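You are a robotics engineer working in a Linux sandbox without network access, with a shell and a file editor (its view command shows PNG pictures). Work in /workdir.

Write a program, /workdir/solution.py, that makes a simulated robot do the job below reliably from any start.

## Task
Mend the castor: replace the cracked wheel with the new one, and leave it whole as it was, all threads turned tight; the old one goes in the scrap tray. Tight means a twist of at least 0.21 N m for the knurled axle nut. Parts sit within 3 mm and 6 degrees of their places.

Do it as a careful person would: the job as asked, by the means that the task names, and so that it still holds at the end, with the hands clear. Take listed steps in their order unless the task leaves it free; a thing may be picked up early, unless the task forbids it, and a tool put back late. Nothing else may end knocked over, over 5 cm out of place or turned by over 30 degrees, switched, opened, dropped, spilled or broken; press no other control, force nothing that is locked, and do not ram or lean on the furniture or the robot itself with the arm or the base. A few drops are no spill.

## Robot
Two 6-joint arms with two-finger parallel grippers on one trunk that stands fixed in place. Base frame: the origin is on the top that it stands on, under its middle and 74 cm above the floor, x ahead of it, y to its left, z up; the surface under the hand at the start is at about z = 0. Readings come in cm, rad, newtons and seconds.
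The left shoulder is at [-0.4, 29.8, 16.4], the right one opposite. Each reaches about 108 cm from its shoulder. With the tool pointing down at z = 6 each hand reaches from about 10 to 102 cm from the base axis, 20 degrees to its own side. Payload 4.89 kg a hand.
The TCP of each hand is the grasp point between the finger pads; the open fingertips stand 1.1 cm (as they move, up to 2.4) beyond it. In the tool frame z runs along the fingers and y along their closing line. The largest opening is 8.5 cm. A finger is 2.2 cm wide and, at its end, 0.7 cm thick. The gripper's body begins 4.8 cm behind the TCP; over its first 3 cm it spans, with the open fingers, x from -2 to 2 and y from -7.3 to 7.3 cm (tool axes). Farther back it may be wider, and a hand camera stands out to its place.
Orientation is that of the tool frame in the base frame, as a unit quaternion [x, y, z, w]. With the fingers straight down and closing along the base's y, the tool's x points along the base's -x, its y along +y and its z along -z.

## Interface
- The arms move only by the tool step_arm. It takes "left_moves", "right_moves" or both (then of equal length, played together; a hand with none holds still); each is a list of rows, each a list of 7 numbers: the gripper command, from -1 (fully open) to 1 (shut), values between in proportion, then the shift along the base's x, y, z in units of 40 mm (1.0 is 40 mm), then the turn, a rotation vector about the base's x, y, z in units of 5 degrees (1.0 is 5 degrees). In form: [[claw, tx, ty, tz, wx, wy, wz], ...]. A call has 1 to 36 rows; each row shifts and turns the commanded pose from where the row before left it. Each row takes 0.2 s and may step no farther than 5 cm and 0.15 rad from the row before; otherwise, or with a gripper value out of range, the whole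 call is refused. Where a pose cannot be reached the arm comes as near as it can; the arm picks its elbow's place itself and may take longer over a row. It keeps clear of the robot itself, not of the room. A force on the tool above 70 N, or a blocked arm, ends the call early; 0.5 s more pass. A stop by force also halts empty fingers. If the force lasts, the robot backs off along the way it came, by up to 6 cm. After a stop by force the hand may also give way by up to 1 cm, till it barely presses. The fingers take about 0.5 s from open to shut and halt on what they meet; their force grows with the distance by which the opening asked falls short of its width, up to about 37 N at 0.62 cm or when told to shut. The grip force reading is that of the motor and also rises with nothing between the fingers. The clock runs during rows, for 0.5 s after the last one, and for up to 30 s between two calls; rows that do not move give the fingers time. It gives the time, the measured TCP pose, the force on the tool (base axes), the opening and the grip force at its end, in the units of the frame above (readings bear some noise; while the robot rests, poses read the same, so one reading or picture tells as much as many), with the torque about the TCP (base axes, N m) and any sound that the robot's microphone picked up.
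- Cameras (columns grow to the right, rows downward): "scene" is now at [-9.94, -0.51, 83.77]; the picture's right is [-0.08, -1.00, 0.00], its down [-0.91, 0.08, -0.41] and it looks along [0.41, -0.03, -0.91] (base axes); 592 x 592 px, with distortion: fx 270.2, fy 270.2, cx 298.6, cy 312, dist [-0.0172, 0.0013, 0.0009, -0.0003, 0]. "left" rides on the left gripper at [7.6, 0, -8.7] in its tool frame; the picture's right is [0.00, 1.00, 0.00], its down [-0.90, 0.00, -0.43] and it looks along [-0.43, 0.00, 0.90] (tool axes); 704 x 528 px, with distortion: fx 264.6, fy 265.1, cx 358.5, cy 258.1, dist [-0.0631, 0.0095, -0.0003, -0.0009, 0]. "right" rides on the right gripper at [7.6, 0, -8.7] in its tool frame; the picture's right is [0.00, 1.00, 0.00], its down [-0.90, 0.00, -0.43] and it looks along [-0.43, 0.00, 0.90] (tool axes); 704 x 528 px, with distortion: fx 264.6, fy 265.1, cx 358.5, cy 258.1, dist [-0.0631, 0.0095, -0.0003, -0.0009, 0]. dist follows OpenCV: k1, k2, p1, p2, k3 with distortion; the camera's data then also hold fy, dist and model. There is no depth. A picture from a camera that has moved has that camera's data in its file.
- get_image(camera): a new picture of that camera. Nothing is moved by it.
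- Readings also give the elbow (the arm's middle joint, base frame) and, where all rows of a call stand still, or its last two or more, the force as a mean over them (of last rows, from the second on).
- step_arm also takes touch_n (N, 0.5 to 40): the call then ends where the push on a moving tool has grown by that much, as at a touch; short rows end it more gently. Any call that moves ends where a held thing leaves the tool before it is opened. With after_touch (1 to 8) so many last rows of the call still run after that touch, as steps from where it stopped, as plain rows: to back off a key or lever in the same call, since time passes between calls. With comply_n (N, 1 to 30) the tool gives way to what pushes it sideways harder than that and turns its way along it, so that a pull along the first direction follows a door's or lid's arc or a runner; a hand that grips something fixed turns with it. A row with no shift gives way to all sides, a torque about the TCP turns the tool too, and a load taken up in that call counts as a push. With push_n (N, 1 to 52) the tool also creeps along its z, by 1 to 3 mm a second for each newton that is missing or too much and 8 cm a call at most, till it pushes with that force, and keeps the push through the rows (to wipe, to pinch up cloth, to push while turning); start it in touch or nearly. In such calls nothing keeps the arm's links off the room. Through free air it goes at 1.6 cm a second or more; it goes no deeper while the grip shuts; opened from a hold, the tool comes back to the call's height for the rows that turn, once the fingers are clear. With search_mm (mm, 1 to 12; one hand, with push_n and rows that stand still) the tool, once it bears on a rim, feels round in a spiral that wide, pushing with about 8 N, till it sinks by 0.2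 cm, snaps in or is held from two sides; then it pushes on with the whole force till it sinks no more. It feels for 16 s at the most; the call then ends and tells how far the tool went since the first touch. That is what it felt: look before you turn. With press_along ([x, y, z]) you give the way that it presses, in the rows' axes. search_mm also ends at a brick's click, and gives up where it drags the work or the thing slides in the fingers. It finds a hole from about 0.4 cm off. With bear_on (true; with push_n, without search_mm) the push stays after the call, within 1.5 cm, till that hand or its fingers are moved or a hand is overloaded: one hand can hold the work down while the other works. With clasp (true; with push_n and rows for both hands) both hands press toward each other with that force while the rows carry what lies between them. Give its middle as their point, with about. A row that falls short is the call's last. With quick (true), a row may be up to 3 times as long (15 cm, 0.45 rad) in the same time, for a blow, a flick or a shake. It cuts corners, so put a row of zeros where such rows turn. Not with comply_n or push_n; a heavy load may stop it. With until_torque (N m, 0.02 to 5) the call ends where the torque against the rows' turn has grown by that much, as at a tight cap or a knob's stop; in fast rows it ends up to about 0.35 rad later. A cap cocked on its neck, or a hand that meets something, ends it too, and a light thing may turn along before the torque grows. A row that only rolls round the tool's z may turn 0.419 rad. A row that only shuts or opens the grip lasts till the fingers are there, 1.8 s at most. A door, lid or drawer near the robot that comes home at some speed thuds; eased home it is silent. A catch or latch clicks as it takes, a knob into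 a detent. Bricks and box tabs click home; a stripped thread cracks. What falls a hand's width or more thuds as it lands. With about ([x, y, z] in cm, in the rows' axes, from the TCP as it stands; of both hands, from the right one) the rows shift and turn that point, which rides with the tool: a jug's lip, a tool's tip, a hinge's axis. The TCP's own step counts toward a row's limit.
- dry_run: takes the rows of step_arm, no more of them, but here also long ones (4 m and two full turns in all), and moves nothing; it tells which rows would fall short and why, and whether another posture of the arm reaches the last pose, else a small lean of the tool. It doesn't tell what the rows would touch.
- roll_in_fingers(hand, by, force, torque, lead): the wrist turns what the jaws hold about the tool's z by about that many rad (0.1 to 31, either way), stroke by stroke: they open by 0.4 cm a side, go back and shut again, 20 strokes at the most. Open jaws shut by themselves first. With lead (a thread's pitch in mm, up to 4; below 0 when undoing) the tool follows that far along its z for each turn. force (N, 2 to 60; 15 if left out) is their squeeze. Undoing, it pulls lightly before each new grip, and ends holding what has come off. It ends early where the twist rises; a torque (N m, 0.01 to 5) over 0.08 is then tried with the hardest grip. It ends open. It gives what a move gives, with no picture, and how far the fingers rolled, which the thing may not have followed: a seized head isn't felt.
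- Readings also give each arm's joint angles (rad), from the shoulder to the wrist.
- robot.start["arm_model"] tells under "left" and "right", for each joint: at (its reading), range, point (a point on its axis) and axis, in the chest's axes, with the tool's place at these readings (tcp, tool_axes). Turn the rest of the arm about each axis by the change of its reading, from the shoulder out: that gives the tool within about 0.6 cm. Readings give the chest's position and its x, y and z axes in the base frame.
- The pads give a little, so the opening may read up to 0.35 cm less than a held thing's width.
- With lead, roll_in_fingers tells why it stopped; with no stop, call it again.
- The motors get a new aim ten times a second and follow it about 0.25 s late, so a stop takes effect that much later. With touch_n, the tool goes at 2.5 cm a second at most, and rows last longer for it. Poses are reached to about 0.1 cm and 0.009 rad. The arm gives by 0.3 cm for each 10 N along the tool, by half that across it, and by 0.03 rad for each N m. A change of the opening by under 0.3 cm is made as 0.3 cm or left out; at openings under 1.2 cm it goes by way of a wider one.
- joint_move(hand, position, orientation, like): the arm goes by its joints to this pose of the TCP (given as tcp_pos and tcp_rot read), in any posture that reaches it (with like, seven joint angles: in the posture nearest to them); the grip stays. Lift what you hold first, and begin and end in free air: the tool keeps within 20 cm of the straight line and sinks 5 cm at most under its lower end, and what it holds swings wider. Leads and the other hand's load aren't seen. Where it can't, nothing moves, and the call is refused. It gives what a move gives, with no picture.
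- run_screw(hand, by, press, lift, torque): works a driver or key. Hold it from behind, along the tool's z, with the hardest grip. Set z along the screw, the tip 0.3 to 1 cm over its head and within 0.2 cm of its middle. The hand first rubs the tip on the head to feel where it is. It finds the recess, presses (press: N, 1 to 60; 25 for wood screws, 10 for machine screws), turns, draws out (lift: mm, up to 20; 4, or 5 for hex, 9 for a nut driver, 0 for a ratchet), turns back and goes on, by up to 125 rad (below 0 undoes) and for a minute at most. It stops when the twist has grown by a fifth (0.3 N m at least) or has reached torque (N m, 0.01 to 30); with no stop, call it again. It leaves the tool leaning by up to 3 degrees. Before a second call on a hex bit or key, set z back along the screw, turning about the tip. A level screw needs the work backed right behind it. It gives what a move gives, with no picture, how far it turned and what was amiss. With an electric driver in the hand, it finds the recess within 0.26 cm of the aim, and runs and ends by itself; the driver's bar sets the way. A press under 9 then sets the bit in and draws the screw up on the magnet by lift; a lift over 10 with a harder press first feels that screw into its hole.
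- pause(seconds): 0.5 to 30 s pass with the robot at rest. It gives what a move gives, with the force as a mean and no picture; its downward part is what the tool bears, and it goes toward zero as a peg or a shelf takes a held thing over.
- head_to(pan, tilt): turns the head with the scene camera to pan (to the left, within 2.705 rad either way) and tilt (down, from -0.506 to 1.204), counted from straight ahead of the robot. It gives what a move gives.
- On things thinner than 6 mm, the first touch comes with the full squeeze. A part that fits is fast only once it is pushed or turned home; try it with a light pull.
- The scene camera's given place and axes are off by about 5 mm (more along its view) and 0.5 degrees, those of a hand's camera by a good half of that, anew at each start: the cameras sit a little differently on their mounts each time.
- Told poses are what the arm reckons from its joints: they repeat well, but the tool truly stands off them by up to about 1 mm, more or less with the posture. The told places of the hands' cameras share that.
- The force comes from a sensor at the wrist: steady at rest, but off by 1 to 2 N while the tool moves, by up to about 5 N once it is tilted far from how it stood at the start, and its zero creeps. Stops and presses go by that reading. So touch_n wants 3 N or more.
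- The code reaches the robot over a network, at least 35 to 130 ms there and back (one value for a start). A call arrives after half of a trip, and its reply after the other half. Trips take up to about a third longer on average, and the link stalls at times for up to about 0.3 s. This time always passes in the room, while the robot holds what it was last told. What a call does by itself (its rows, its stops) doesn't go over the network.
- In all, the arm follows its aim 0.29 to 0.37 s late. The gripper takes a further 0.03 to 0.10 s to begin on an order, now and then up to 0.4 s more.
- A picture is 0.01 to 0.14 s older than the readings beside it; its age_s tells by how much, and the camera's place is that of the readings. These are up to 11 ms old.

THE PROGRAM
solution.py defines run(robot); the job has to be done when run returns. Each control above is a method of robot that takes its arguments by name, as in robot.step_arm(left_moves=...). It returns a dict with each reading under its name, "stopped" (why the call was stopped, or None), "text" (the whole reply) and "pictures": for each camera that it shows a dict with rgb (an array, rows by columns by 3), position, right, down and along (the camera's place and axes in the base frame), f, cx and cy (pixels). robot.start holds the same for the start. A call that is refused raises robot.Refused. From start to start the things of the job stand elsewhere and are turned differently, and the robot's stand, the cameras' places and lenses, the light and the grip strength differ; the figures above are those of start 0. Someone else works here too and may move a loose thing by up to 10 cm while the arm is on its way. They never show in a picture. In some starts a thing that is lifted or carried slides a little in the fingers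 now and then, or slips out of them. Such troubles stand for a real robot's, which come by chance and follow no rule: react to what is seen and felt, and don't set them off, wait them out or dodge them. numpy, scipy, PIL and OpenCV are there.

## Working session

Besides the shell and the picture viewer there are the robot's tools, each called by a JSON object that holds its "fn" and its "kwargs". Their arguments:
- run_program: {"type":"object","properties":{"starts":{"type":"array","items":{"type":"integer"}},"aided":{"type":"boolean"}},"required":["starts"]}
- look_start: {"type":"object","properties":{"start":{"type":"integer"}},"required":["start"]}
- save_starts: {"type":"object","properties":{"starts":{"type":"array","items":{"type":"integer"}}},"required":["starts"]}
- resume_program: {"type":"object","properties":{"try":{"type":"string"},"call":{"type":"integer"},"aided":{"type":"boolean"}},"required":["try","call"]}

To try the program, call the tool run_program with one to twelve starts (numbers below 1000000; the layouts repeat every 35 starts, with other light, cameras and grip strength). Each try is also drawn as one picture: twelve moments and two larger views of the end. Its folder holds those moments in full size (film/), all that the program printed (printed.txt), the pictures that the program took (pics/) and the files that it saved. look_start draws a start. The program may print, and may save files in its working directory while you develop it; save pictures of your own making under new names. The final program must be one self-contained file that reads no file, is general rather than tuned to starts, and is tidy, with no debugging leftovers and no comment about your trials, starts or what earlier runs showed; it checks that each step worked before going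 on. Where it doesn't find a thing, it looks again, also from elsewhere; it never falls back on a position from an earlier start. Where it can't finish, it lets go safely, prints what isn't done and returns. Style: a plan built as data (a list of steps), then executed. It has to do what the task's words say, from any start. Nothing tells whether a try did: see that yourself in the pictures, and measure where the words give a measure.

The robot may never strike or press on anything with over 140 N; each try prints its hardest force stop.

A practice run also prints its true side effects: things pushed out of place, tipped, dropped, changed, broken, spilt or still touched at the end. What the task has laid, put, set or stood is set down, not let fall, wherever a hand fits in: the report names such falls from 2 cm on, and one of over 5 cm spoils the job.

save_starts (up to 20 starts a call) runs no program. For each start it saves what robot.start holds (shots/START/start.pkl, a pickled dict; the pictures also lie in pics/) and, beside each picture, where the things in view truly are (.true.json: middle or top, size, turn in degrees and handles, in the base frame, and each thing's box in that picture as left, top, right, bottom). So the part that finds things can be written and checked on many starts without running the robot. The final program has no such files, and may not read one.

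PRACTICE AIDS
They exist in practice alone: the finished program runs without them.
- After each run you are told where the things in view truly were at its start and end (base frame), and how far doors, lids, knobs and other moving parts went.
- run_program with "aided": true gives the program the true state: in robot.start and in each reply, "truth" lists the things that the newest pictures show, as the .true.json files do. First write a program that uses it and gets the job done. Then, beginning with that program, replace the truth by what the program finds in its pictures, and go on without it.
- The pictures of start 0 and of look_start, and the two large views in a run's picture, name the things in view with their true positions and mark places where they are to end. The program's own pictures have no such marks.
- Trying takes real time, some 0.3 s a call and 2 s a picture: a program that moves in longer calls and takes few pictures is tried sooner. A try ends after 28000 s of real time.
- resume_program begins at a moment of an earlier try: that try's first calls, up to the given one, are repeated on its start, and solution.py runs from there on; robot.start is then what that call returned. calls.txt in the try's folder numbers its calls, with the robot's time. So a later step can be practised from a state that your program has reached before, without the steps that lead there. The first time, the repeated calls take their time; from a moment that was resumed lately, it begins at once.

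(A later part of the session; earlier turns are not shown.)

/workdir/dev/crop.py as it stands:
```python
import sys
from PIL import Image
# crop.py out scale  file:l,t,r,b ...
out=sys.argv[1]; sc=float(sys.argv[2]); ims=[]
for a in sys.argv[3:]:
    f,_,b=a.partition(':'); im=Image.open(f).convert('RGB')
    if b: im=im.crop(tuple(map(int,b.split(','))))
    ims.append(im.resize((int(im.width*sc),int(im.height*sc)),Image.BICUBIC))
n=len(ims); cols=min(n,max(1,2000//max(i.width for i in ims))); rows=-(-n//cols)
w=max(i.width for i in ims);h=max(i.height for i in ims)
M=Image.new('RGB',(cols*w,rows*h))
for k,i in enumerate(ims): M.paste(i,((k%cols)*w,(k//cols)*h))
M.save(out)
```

View /tmp/a.png

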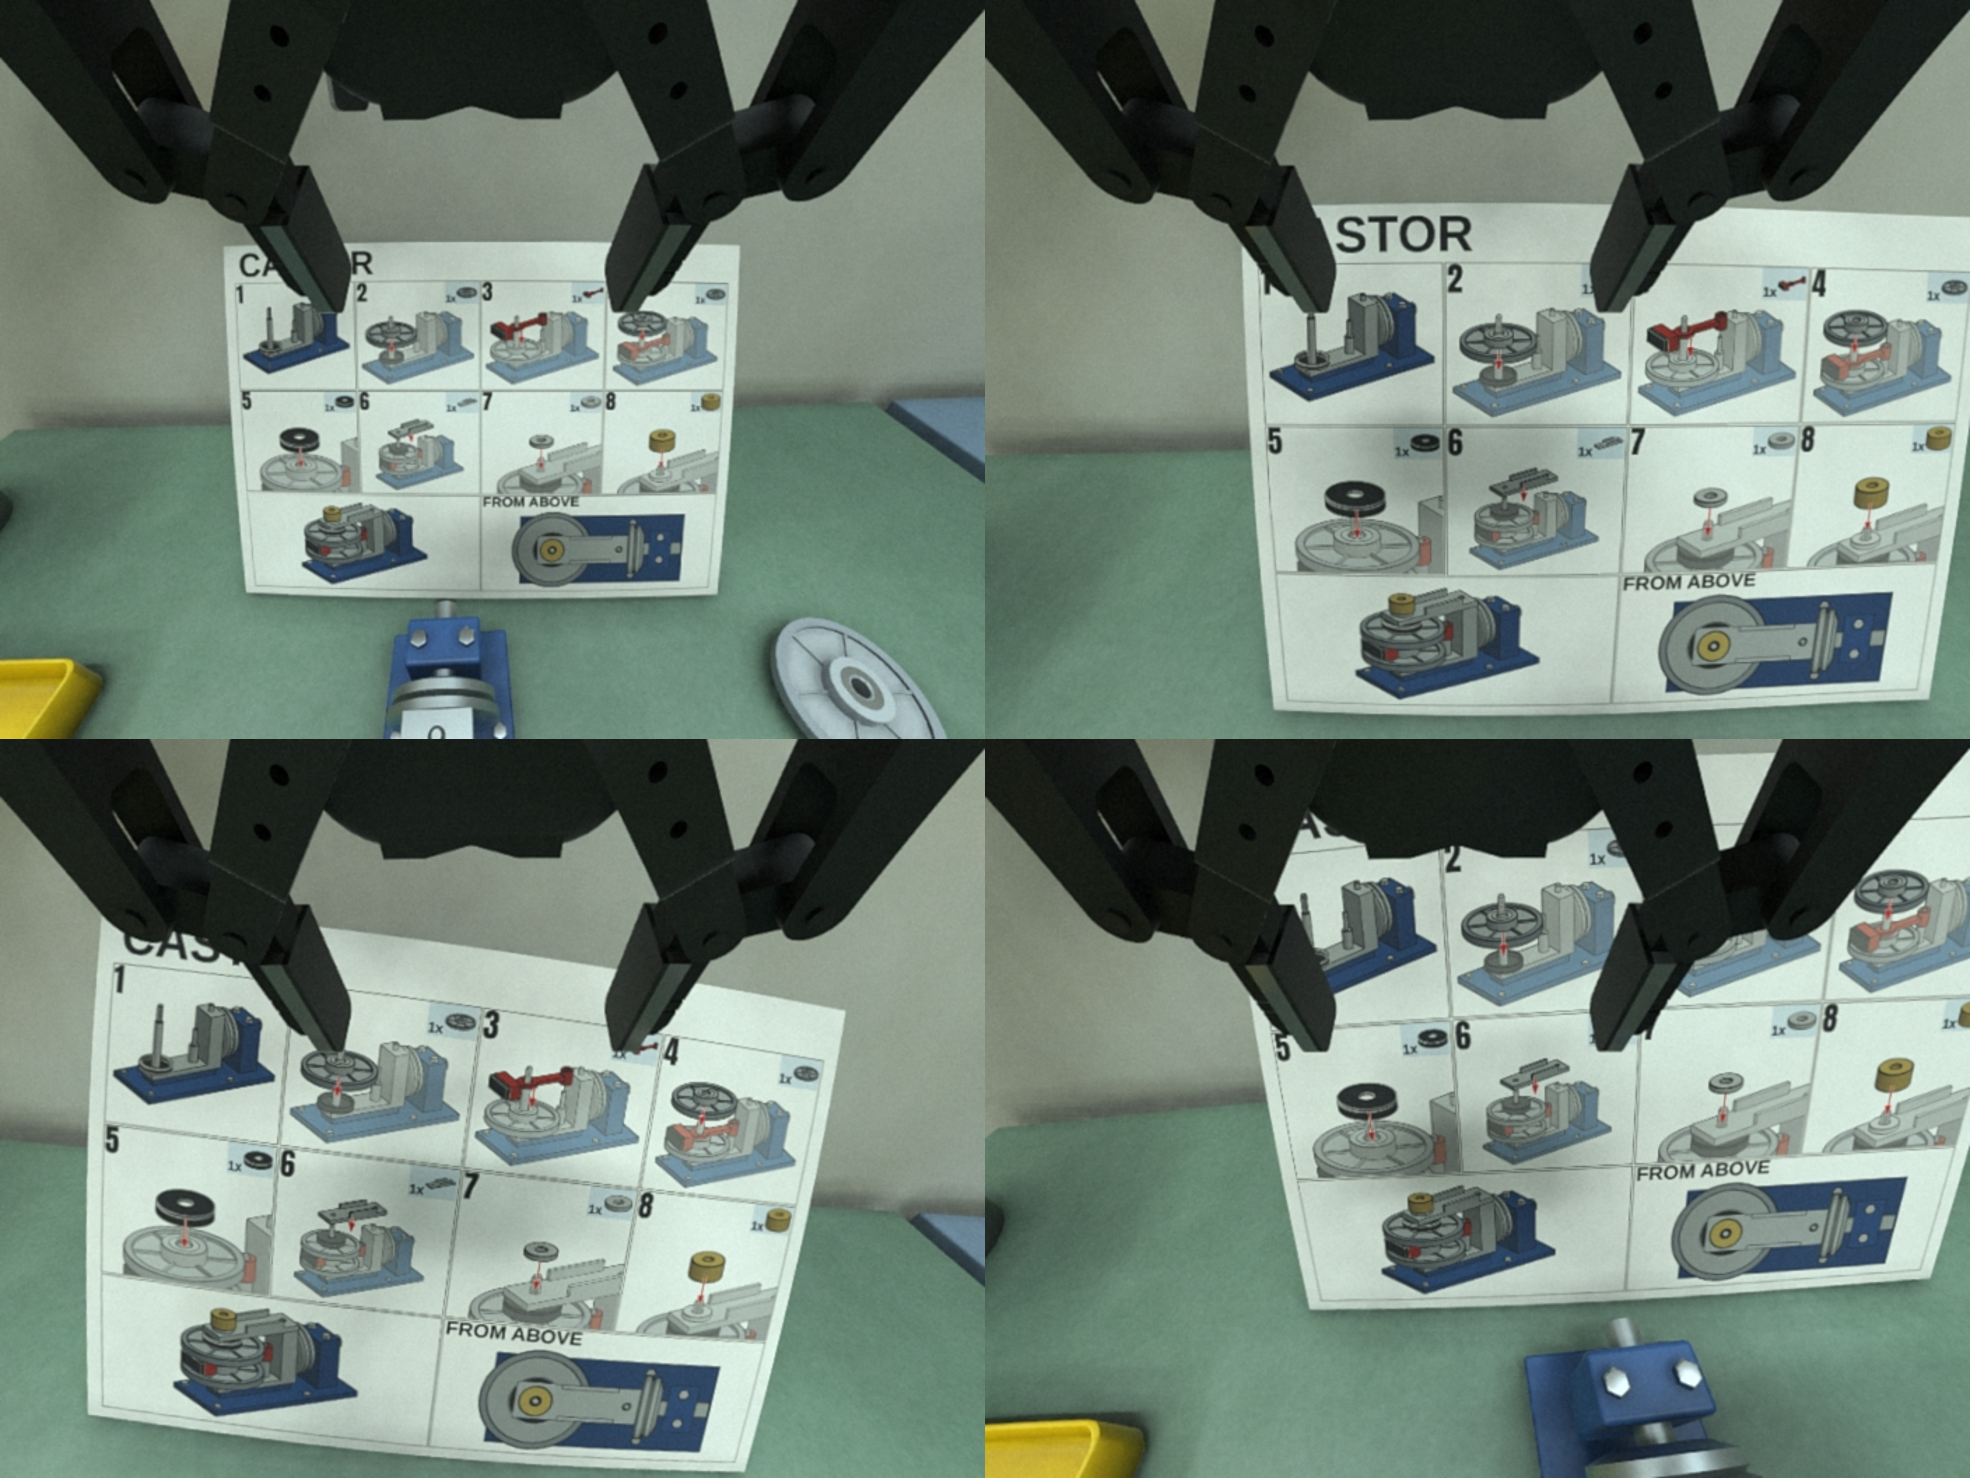

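View /tmp/b.png

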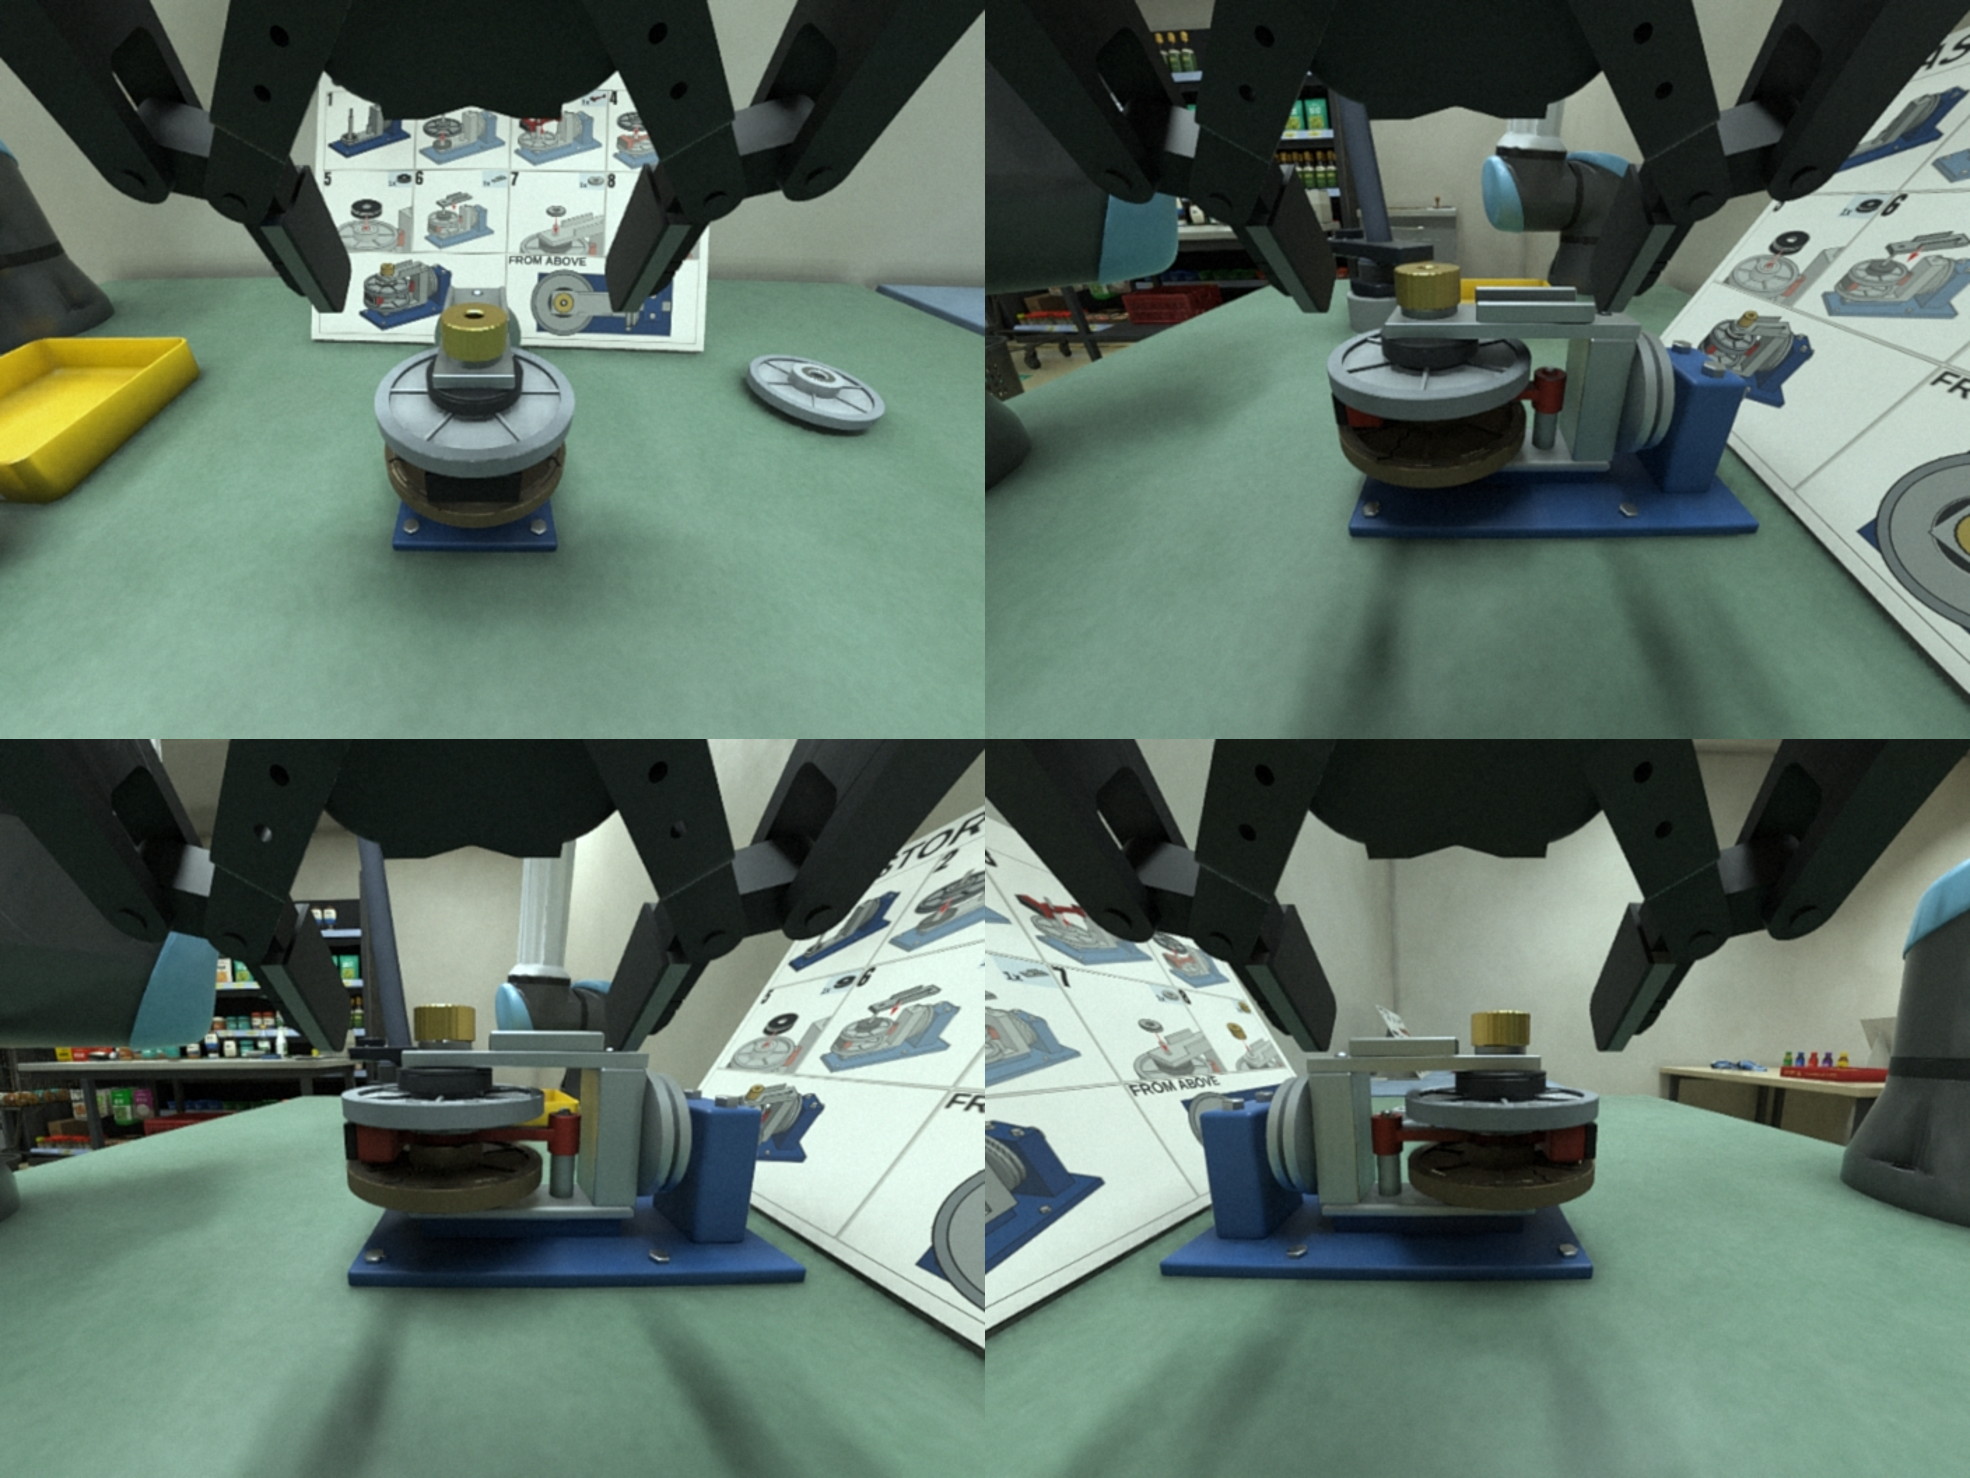

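```bash
cd /workdir; python3 dev/crop.py /tmp/a.png 4 /tmp/v9.png:230,170,480,380 /tmp/v14.png:200,175,450,385 /tmp/v8.png:230,170,480,380 /tmp/v18.png:220,170,470,380; python3 dev/crop.py /tmp/b.png 5 /tmp/v1.png:190,185,590,305 /tmp/v2.png:60,160,460,320
```

```text
(no output)
```

View /tmp/a.png

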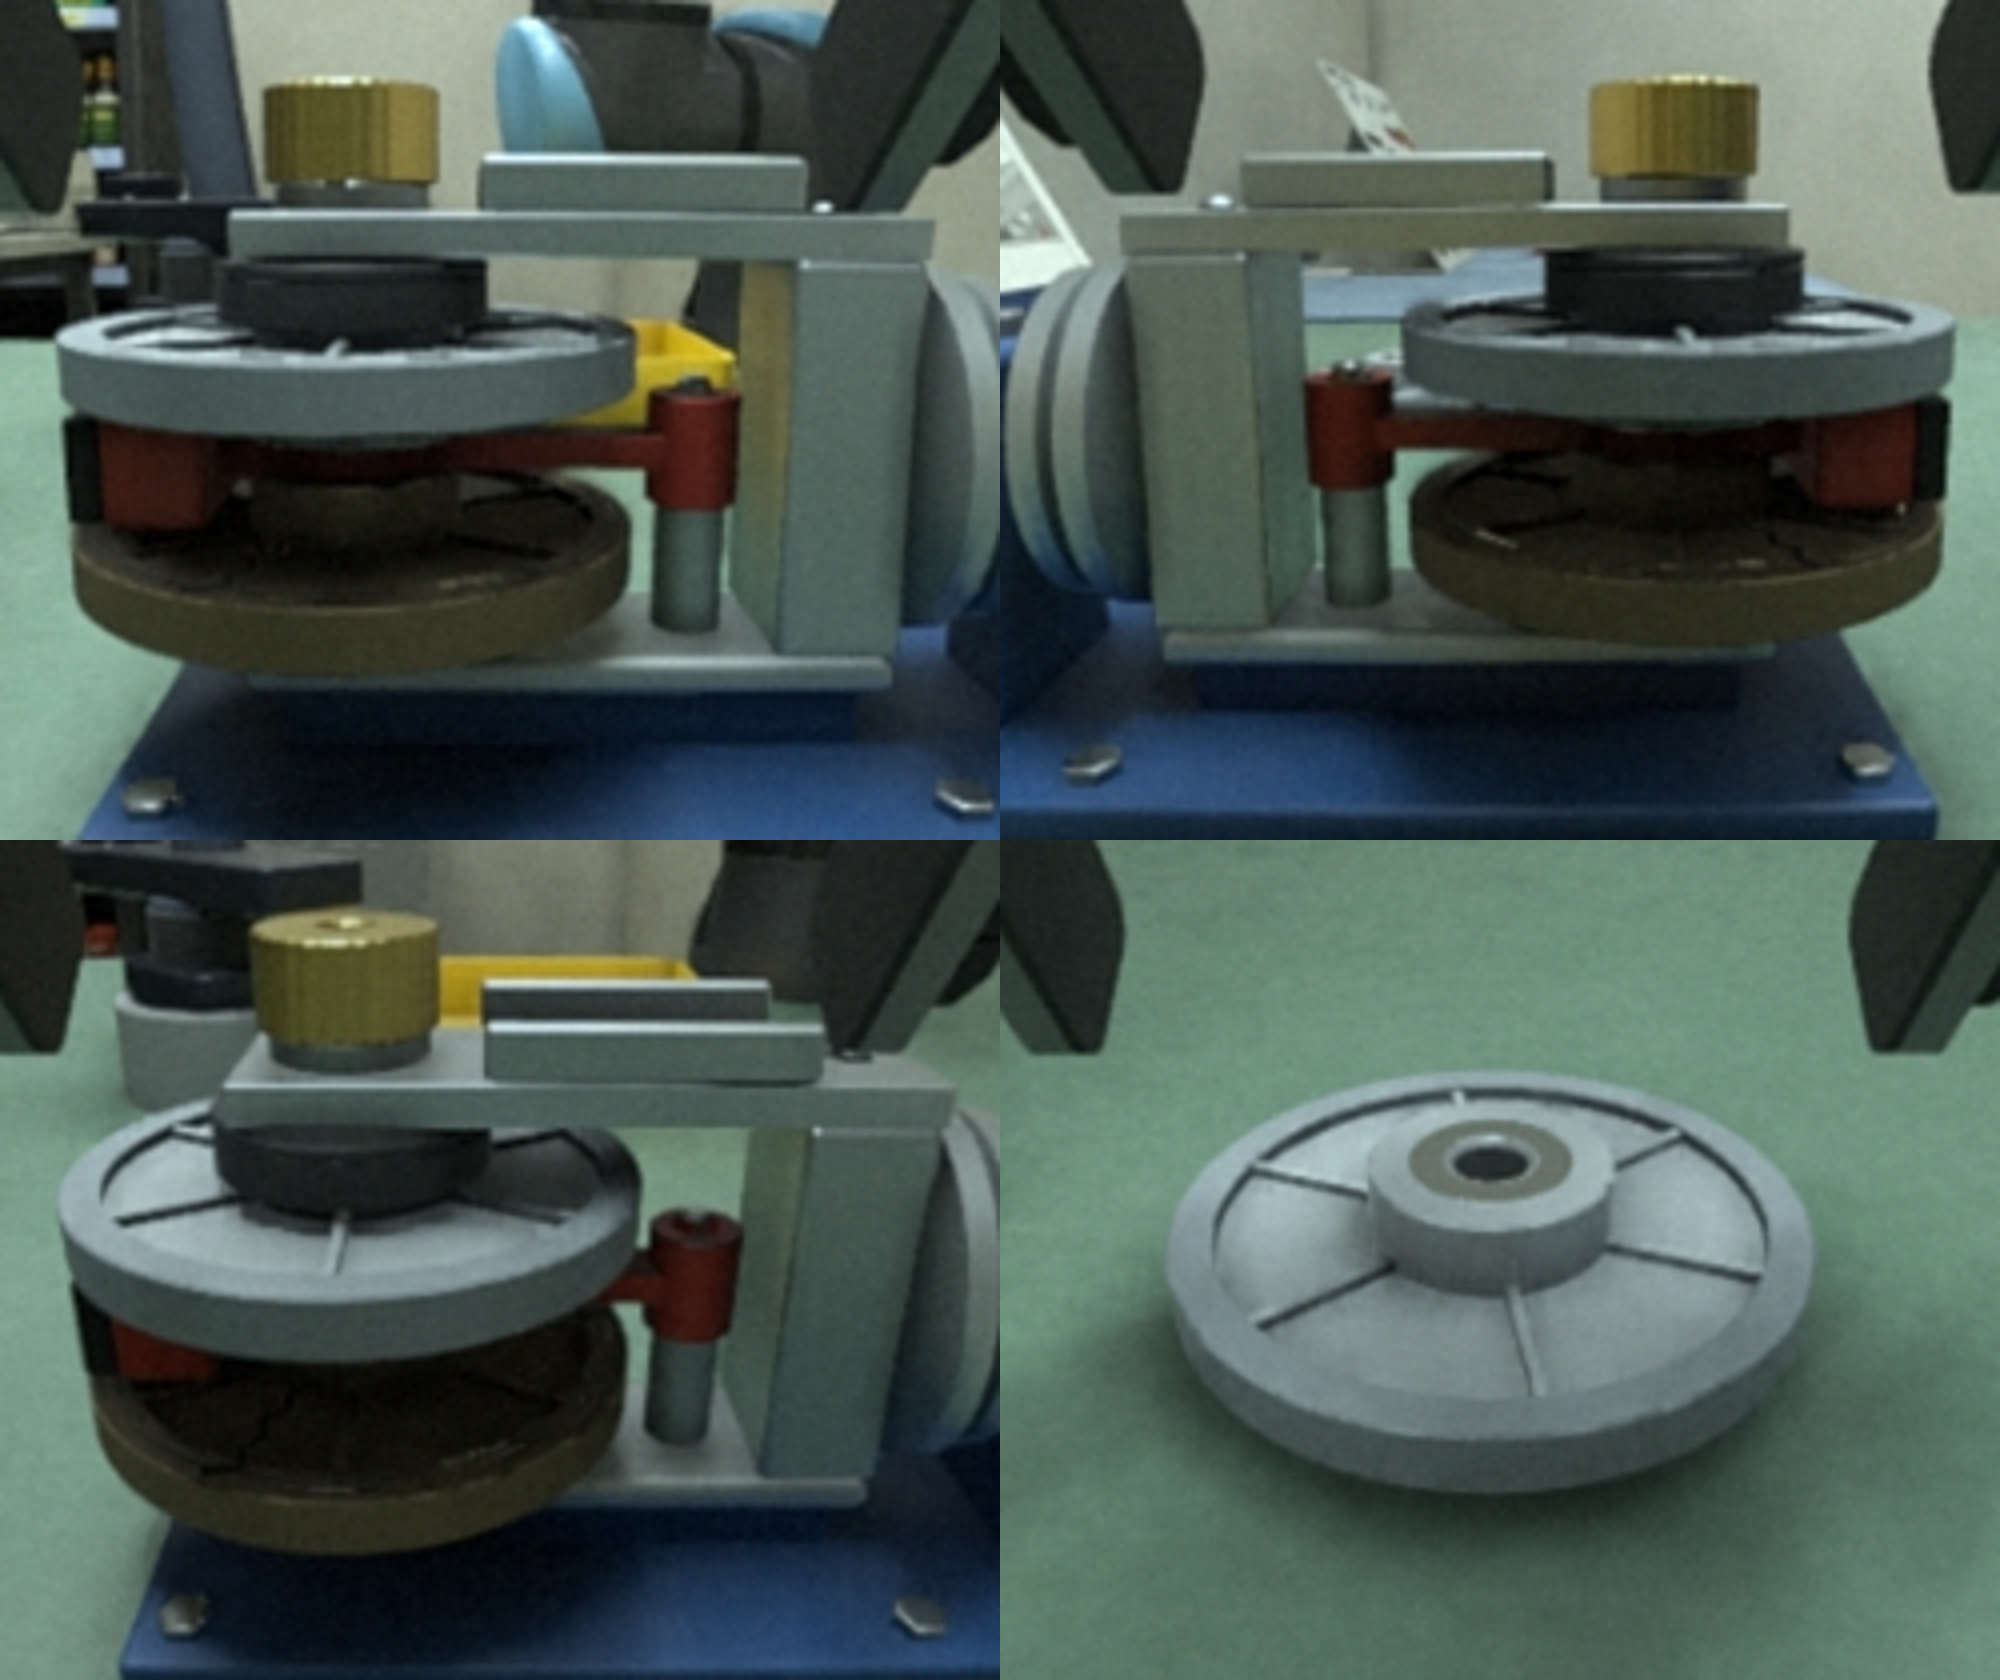

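View /tmp/b.png

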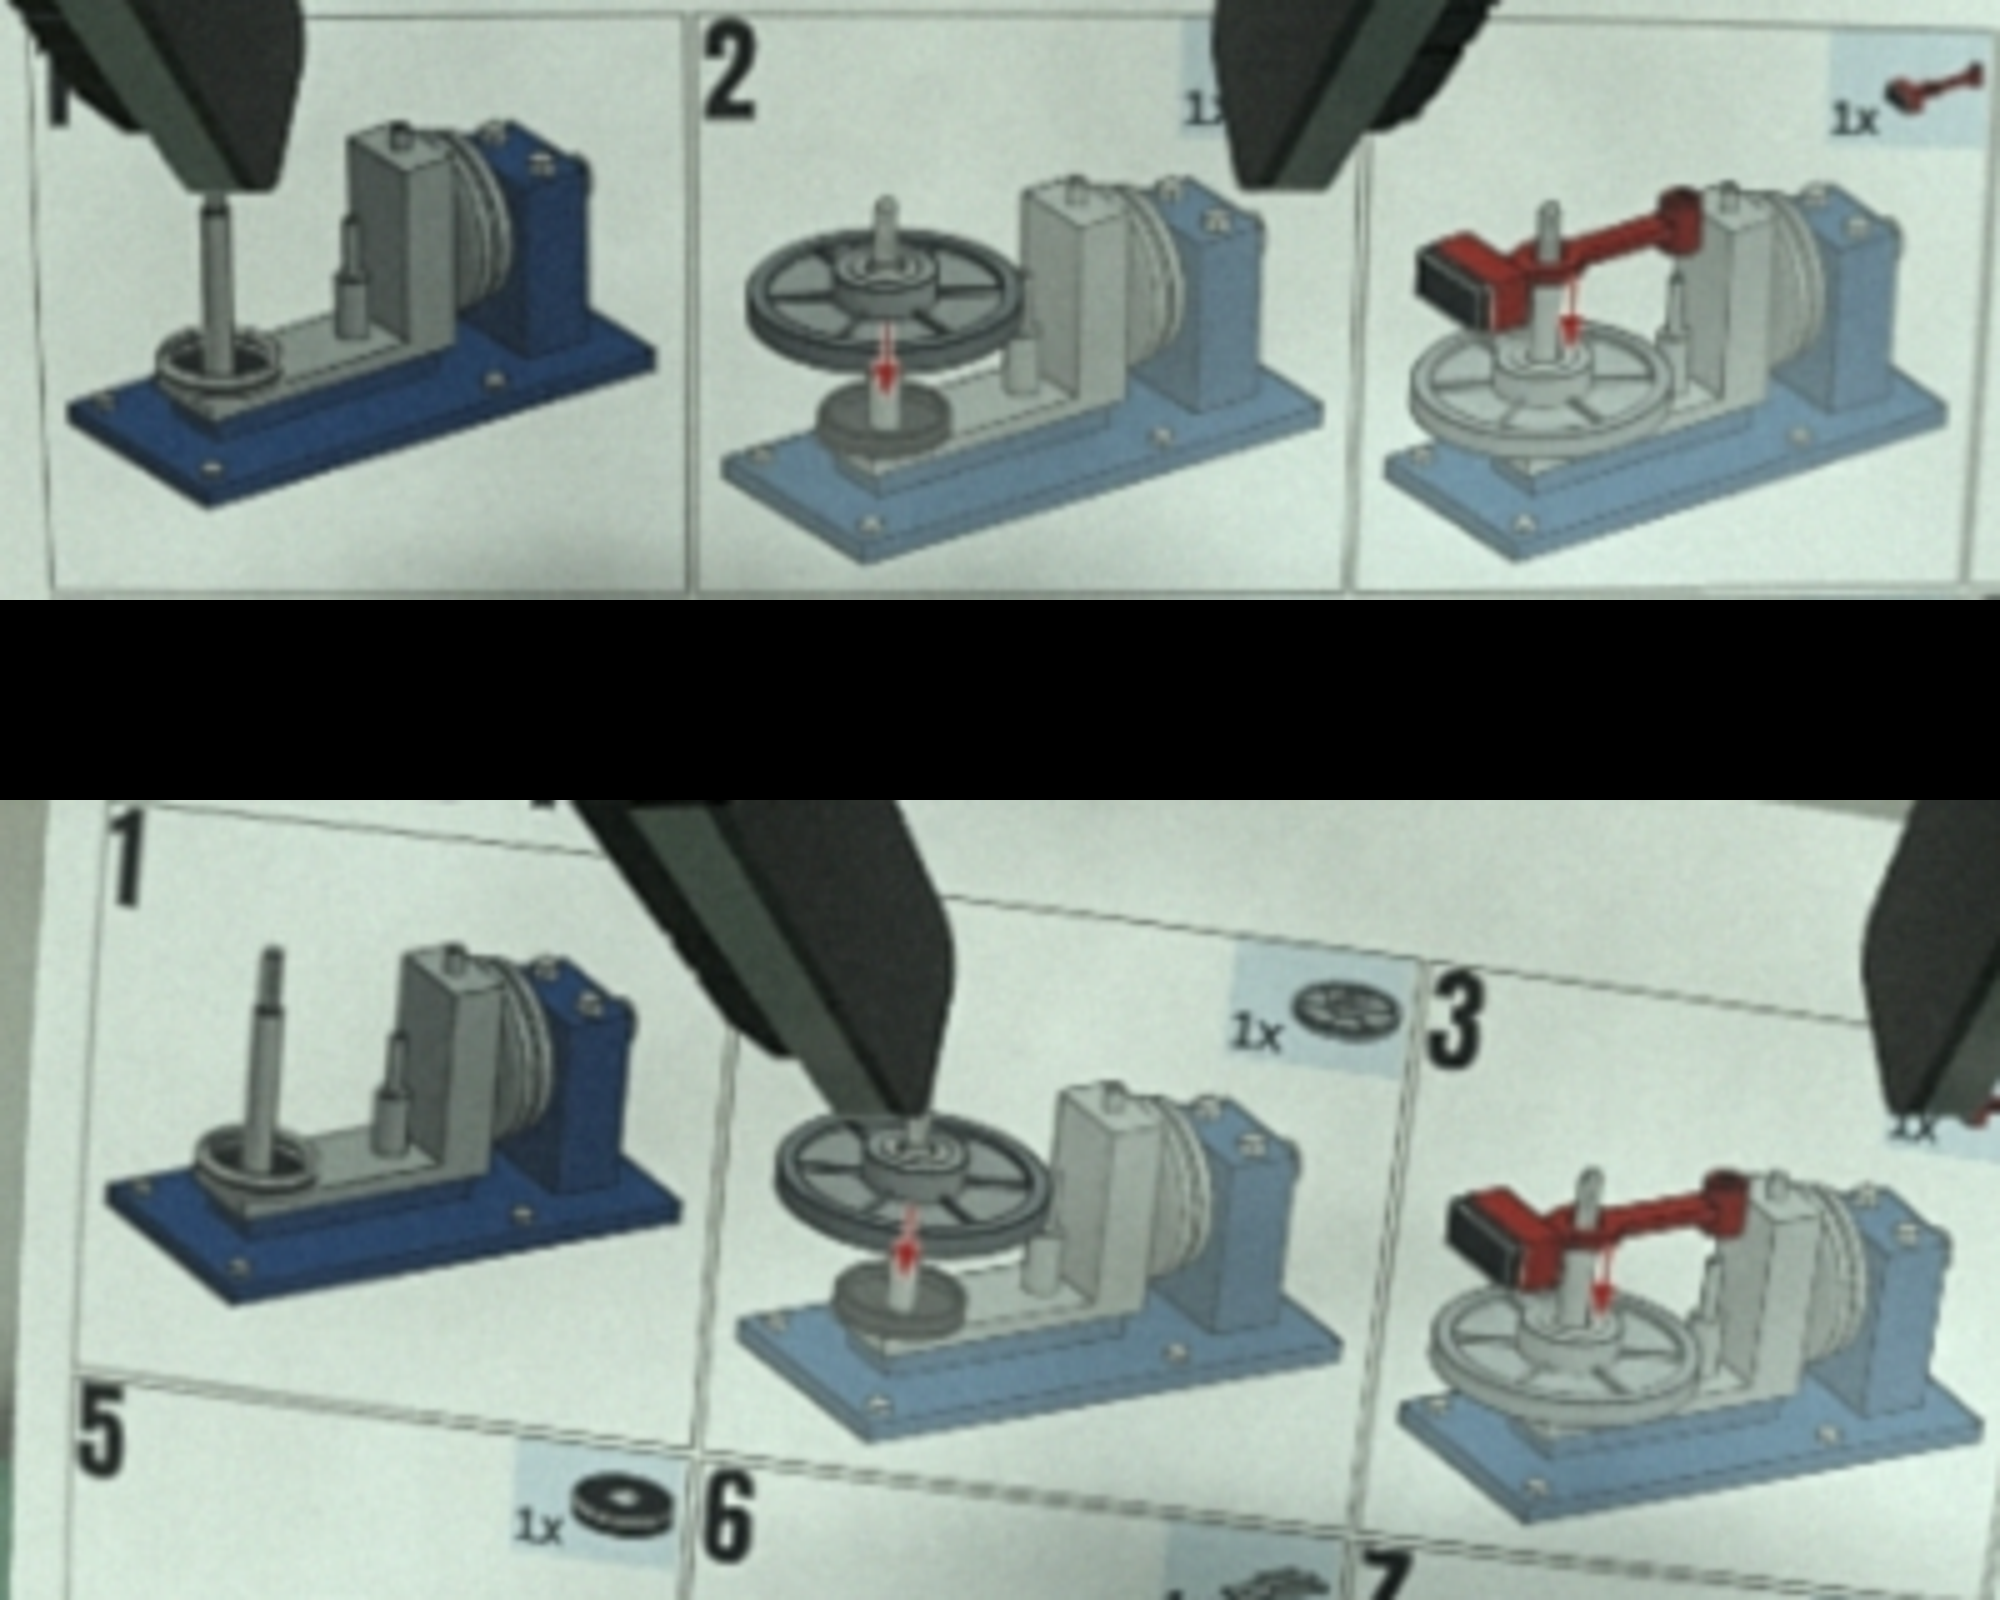

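```bash
cd /workdir; cat > dev/base.py <<'E'
import pickle
import numpy as np
from scipy.spatial.transform import Rotation as Rot

DOWN = Rot.from_quat([0,1,0,0])
def down(yaw_deg): return Rot.from_euler('z', yaw_deg, degrees=True)*DOWN
SHOTS=[]
class Arm:
    def __init__(s, robot, hand):
        s.r, s.h = robot, hand
        s.last = robot.start
        s.claw = -1.0
    @property
    def p(s): return np.array(s.last[s.h+'_tcp_pos'], float)
    @property
    def R(s): return Rot.from_quat(s.last[s.h+'_tcp_rot'])
    def brief(s,tag=''):
        L=s.last; h=s.h
        extra=[l for l in L['text'].split('\n') if not l.startswith(('t:','left','right','chest','head','truth'))]
        print(tag,'t',L['t'],'p',L[h+'_tcp_pos'],'q',L[h+'_tcp_rot'],'F',L[h+'_ft_force'],'T',L[h+'_torque'],'o',L[h+'_opening'],L[h+'_grip_force'],'j',L[h+'_joint angles'][0],L[h+'_joint angles'][6],extra or '')
    def rows(s, rows, **kw):
        s.last = s.r.step_arm(**{s.h+'_moves': [list(map(float,r)) for r in rows]}, **kw)
        return s.last
    def go(s, p=None, R=None, step=4.0, rstep=0.14, **kw):
        p = s.p if p is None else np.array(p, float)
        R = s.R if R is None else R
        d = p - s.p; w = (R*s.R.inv()).as_rotvec()
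        n = int(max(1, np.ceil(np.linalg.norm(d)/step), np.ceil(np.linalg.norm(w)/rstep)))
        row = [s.claw, *(d/n/4.0), *(np.degrees(w)/n/5.0)]
        while n > 0:
            k = min(n, 36); n -= k
            s.rows([row]*k, **kw)
            if s.last['stopped']: print('STOP', s.last['stopped']); break
        return s.last
    def fine(s,p,R,**kw):
        s.go(p,R,**kw); s.go(p,R)
    def jaws(s,w):
        s.claw=float(np.clip(1-w/4.25,-1,1)); s.rows([[s.claw,0,0,0,0,0,0]]*3)
    def shot(s,tag):
        r=s.r.get_image(camera=s.h); pic=r['pictures'][s.h]
        SHOTS.append(dict(tag=tag,pic=pic,p=s.p,q=s.R.as_quat(),opening=s.last[s.h+'_opening'],truth=r.get('truth')))
        return r
def save(): pickle.dump(SHOTS,open('shots.pkl','wb'))
def cam_pose(target, dist, az, el):
    az, el = np.radians([az, el])
    a = -np.array([np.cos(az)*np.cos(el), np.sin(az)*np.cos(el), np.sin(el)])
    right = np.array([np.sin(az), -np.cos(az), 0.0])
    dn = np.cross(a, right)
    Rc = np.stack([right, dn, a], 1)
    Rt = np.array([[0,1,0],[-0.9026,0,-0.4305],[-0.4305,0,0.9026]]).T
    R = Rot.from_matrix(Rc@Rt.T)
    return np.array(target) - a*dist - R.apply([7.6,0,-8.7]), R
E
cat > dev/e2.py <<'E'
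def run(robot):
    try: run2(robot)
    finally: save()
def run2(robot):
    l = Arm(robot,'left'); l.go([40,20,55]); l.brief('left')
    a = Arm(robot, 'right'); a.last=l.last
    A=np.array([28.284,-15.556,0]); Z=np.array([0,0,1.])
    a.go([25,0,25],down(45))
    r=robot.dry_run(right_moves=[[-1,(8.1-25)/4,13.1/4,0,0,0,0],[-1,0,0,-20/4,0,0,0]]); print('DRY',r['text'][:400])
    a.go([25,0,4]); 
    for w in (8.5,6.5,5.5,4.5,3.5,2.0,0.0):
        a.go([25,0,3.0],down(45)); a.jaws(w); a.brief('w%.1f'%w)
        a.go([25,0,0.5],down(45),step=0.1,touch_n=4); a.brief('  touch')
        a.last=robot.pause(seconds=0.5); a.brief('  pause')
    a.go([25,0,18]); a.jaws(8.5)
    for y in (45,135,45,-45,-135,-45,45):
        a.go(A+17*Z,down(y)); a.brief('go'); a.go(A+17*Z,down(y)); a.brief('again'); a.shot('cal%d'%y)
    a.jaws(4.2)
    a.fine(A+13.2*Z,down(45)); a.brief('at nut'); a.shot('atnut')
    a.jaws(0); a.brief('grip'); a.shot('gripnut')
    a.jaws(4.2)
    for i in range(3):
        a.last=robot.roll_in_fingers(hand='right',by=-31,force=30,lead=-1.25,torque=1.0); a.brief('roll')
        print(a.last['stopped'], [k for k in a.last.keys() if not k.startswith(('left','right'))])
        r=a.shot('roll%d'%i); print([t for t in r['truth'] if 'nut' in t['name']] if isinstance(r['truth'],list) else r['truth'])
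        if a.last['right_opening']<3.1: break
E
cat dev/base.py dev/e2.py > solution.py
```

```text
(no output)
```

{"fn": "run_program", "kwargs": {"starts": [0], "aided": true}}

```text
start 0: the program ran to its end; ended at 295 s after 68 calls; force stops 0; side effects: none; picture: runs/006_start0/film.png
truly, at the start (base frame, cm): new wheel middle [55.9, -29.0, 1.4], turned -50.0 degrees; brake block middle [29.1, -14.7, 6.0], turned -45.0 degrees; outer wheel middle [28.3, -15.6, 7.7], turned -45.0 degrees; thread guard middle [28.3, -15.6, 8.8], turned -45.0 degrees; fork plate middle [31.0, -12.8, 10.2], turned -45.0 degrees; thick washer middle [28.3, -15.6, 10.4], turned -45.0 degrees; knurled axle nut middle [28.3, -15.6, 11.4], turned -45.0 degrees; cracked wheel middle [28.3, -15.6, 4.3], turned -45.0 degrees; scrap tray top [8.1, 13.1, 0.4], turned -45.0 degrees; leaflet middle [50.8, 2.6, 13.3], turned -48.0 degrees
truly, at the end (base frame, cm): new wheel middle [55.9, -29.0, 1.4], turned -50.0 degrees; brake block middle [29.1, -14.7, 6.0], turned -45.0 degrees; outer wheel middle [28.3, -15.6, 7.7], turned -45.0 degrees; thread guard middle [28.3, -15.6, 8.8], turned -45.0 degrees; fork plate middle [31.0, -12.8, 10.2], turned -45.0 degrees; thick washer middle [28.3, -15.6, 10.4], turned -45.0 degrees; knurled axle nut middle [28.3, -15.6, 12.2], turned 84.0 degrees; cracked wheel middle [28.3, -15.6, 4.3], turned -45.0 degrees; scrap tray top [8.1, 13.1, 0.4], turned -45.0 degrees; leaflet middle [50.8, 2.6, 13.3], turned -48.0 degrees; scrap tray middle [8.1, 13.1, 2.0], turned -45.0 degrees
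002] F [0.0, 0.5, 0.0] T [-0.07, 0.01, -0.01] o 8.52 0.0 j 0.476 1.267 
go t 77.8 p [28.28, -15.55, 16.92] q [0.924, 0.383, 0.0, 0.001] F [-0.4, 0.3, 0.1] T [-0.05, -0.04, -0.01] o 8.52 0.0 j 0.473 2.827 
again t 78.8 p [28.28, -15.55, 16.92] q [0.923, 0.385, 0.0, 0.001] F [0.0, 0.3, 0.2] T [-0.05, 0.02, -0.01] o 8.52 0.1 j 0.473 2.826 
go t 82.2 p [28.29, -15.55, 17.09] q [0.383, 0.924, 0.003, -0.002] F [-0.1, 0.4, 0.0] T [-0.05, 0.0, 0.0] o 8.52 0.1 j 0.469 1.255 
again t 83.1 p [28.26, -15.56, 16.99] q [0.383, 0.924, -0.002, 0.0] F [-0.2, 0.1, 0.4] T [-0.02, -0.02, 0.0] o 8.52 0.0 j 0.475 1.262 
go t 86.5 p [28.24, -15.56, 17.01] q [-0.383, 0.924, -0.002, 0.001] F [0.6, -0.1, -0.1] T [0.02, 0.09, -0.01] o 8.52 0.1 j 0.476 -0.311 
again t 87.4 p [28.24, -15.56, 17.01] q [-0.382, 0.924, -0.002, 0.001] F [0.4, -0.5, -0.3] T [0.08, 0.06, 0.0] o 8.52 0.0 j 0.476 -0.309 
at nut t 91.2 p [28.29, -15.52, 13.2] q [-0.382, 0.924, -0.001, -0.001] F [-0.1, 0.2, 0.6] T [-0.03, -0.01, 0.0] o 4.2 0.1 j 0.476 -0.309 
grip t 93.3 p [28.27, -15.49, 13.21] q [-0.383, 0.924, 0.0, -0.003] F [-4.1, 0.7, 0.6] T [-0.02, -0.06, 0.03] o 3.0 36.7 j 0.475 -0.311 
roll t 162.8 p [28.18, -15.57, 13.67] q [0.999, -0.047, -0.003, -0.006] F [0.0, 0.5, 0.4] T [-0.08, 0.01, 0.01] o 4.52 0.0 j 0.463 -2.585 ['fingers rolled: -14.835', 'strokes: 6']
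None ['stopped', 'text', 't', 'chest position', 'chest axes', 'head pan, tilt', 'fingers rolled', 'strokes', 'truth', 'pictures']
[{'name': 'knurled axle nut', 'centre': [28.3, -15.6, 11.7], 'size': [3.0, 2.9, 1.6], 'yaw': 84.0, 'tilt': 0, 'foot_top_z': [10.9, 12.5]}]
roll t 228.4 p [28.2, -15.57, 13.9] q [0.999, -0.044, -0.004, -0.003] F [-0.7, 0.1, 1.5] T [0.0, -0.08, 0.01] o 4.49 0.0 j 0.466 -2.588 ['fingers rolled: -12.566', 'strokes: 5']
None ['stopped', 'text', 't', 'chest position', 'chest axes', 'head pan, tilt', 'fingers rolled', 'strokes', 'truth', 'pictures']
[{'name': 'knurled axle nut', 'centre': [28.3, -15.6, 11.9], 'size': [3.0, 2.9, 1.6], 'yaw': 84.0, 'tilt': 0, 'foot_top_z': [11.1, 12.7]}]
roll t 294.5 p [28.2, -15.56, 14.16] q [0.999, -0.044, -0.005, -0.004] F [-0.1, 0.0, 0.3] T [0.02, -0.01, 0.0] o 4.49 0.1 j 0.464 -2.59 ['fingers rolled: -12.566', 'strokes: 5']
None ['stopped', 'text', 't', 'chest position', 'chest axes', 'head pan, tilt', 'fingers rolled', 'strokes', 'truth', 'pictures']
[{'name': 'knurled axle nut', 'centre': [28.3, -15.6, 12.2], 'size': [3.0, 2.9, 1.6], 'yaw': 84.0, 'tilt': 0, 'foot_top_z': [11.4, 13.0]}]
```

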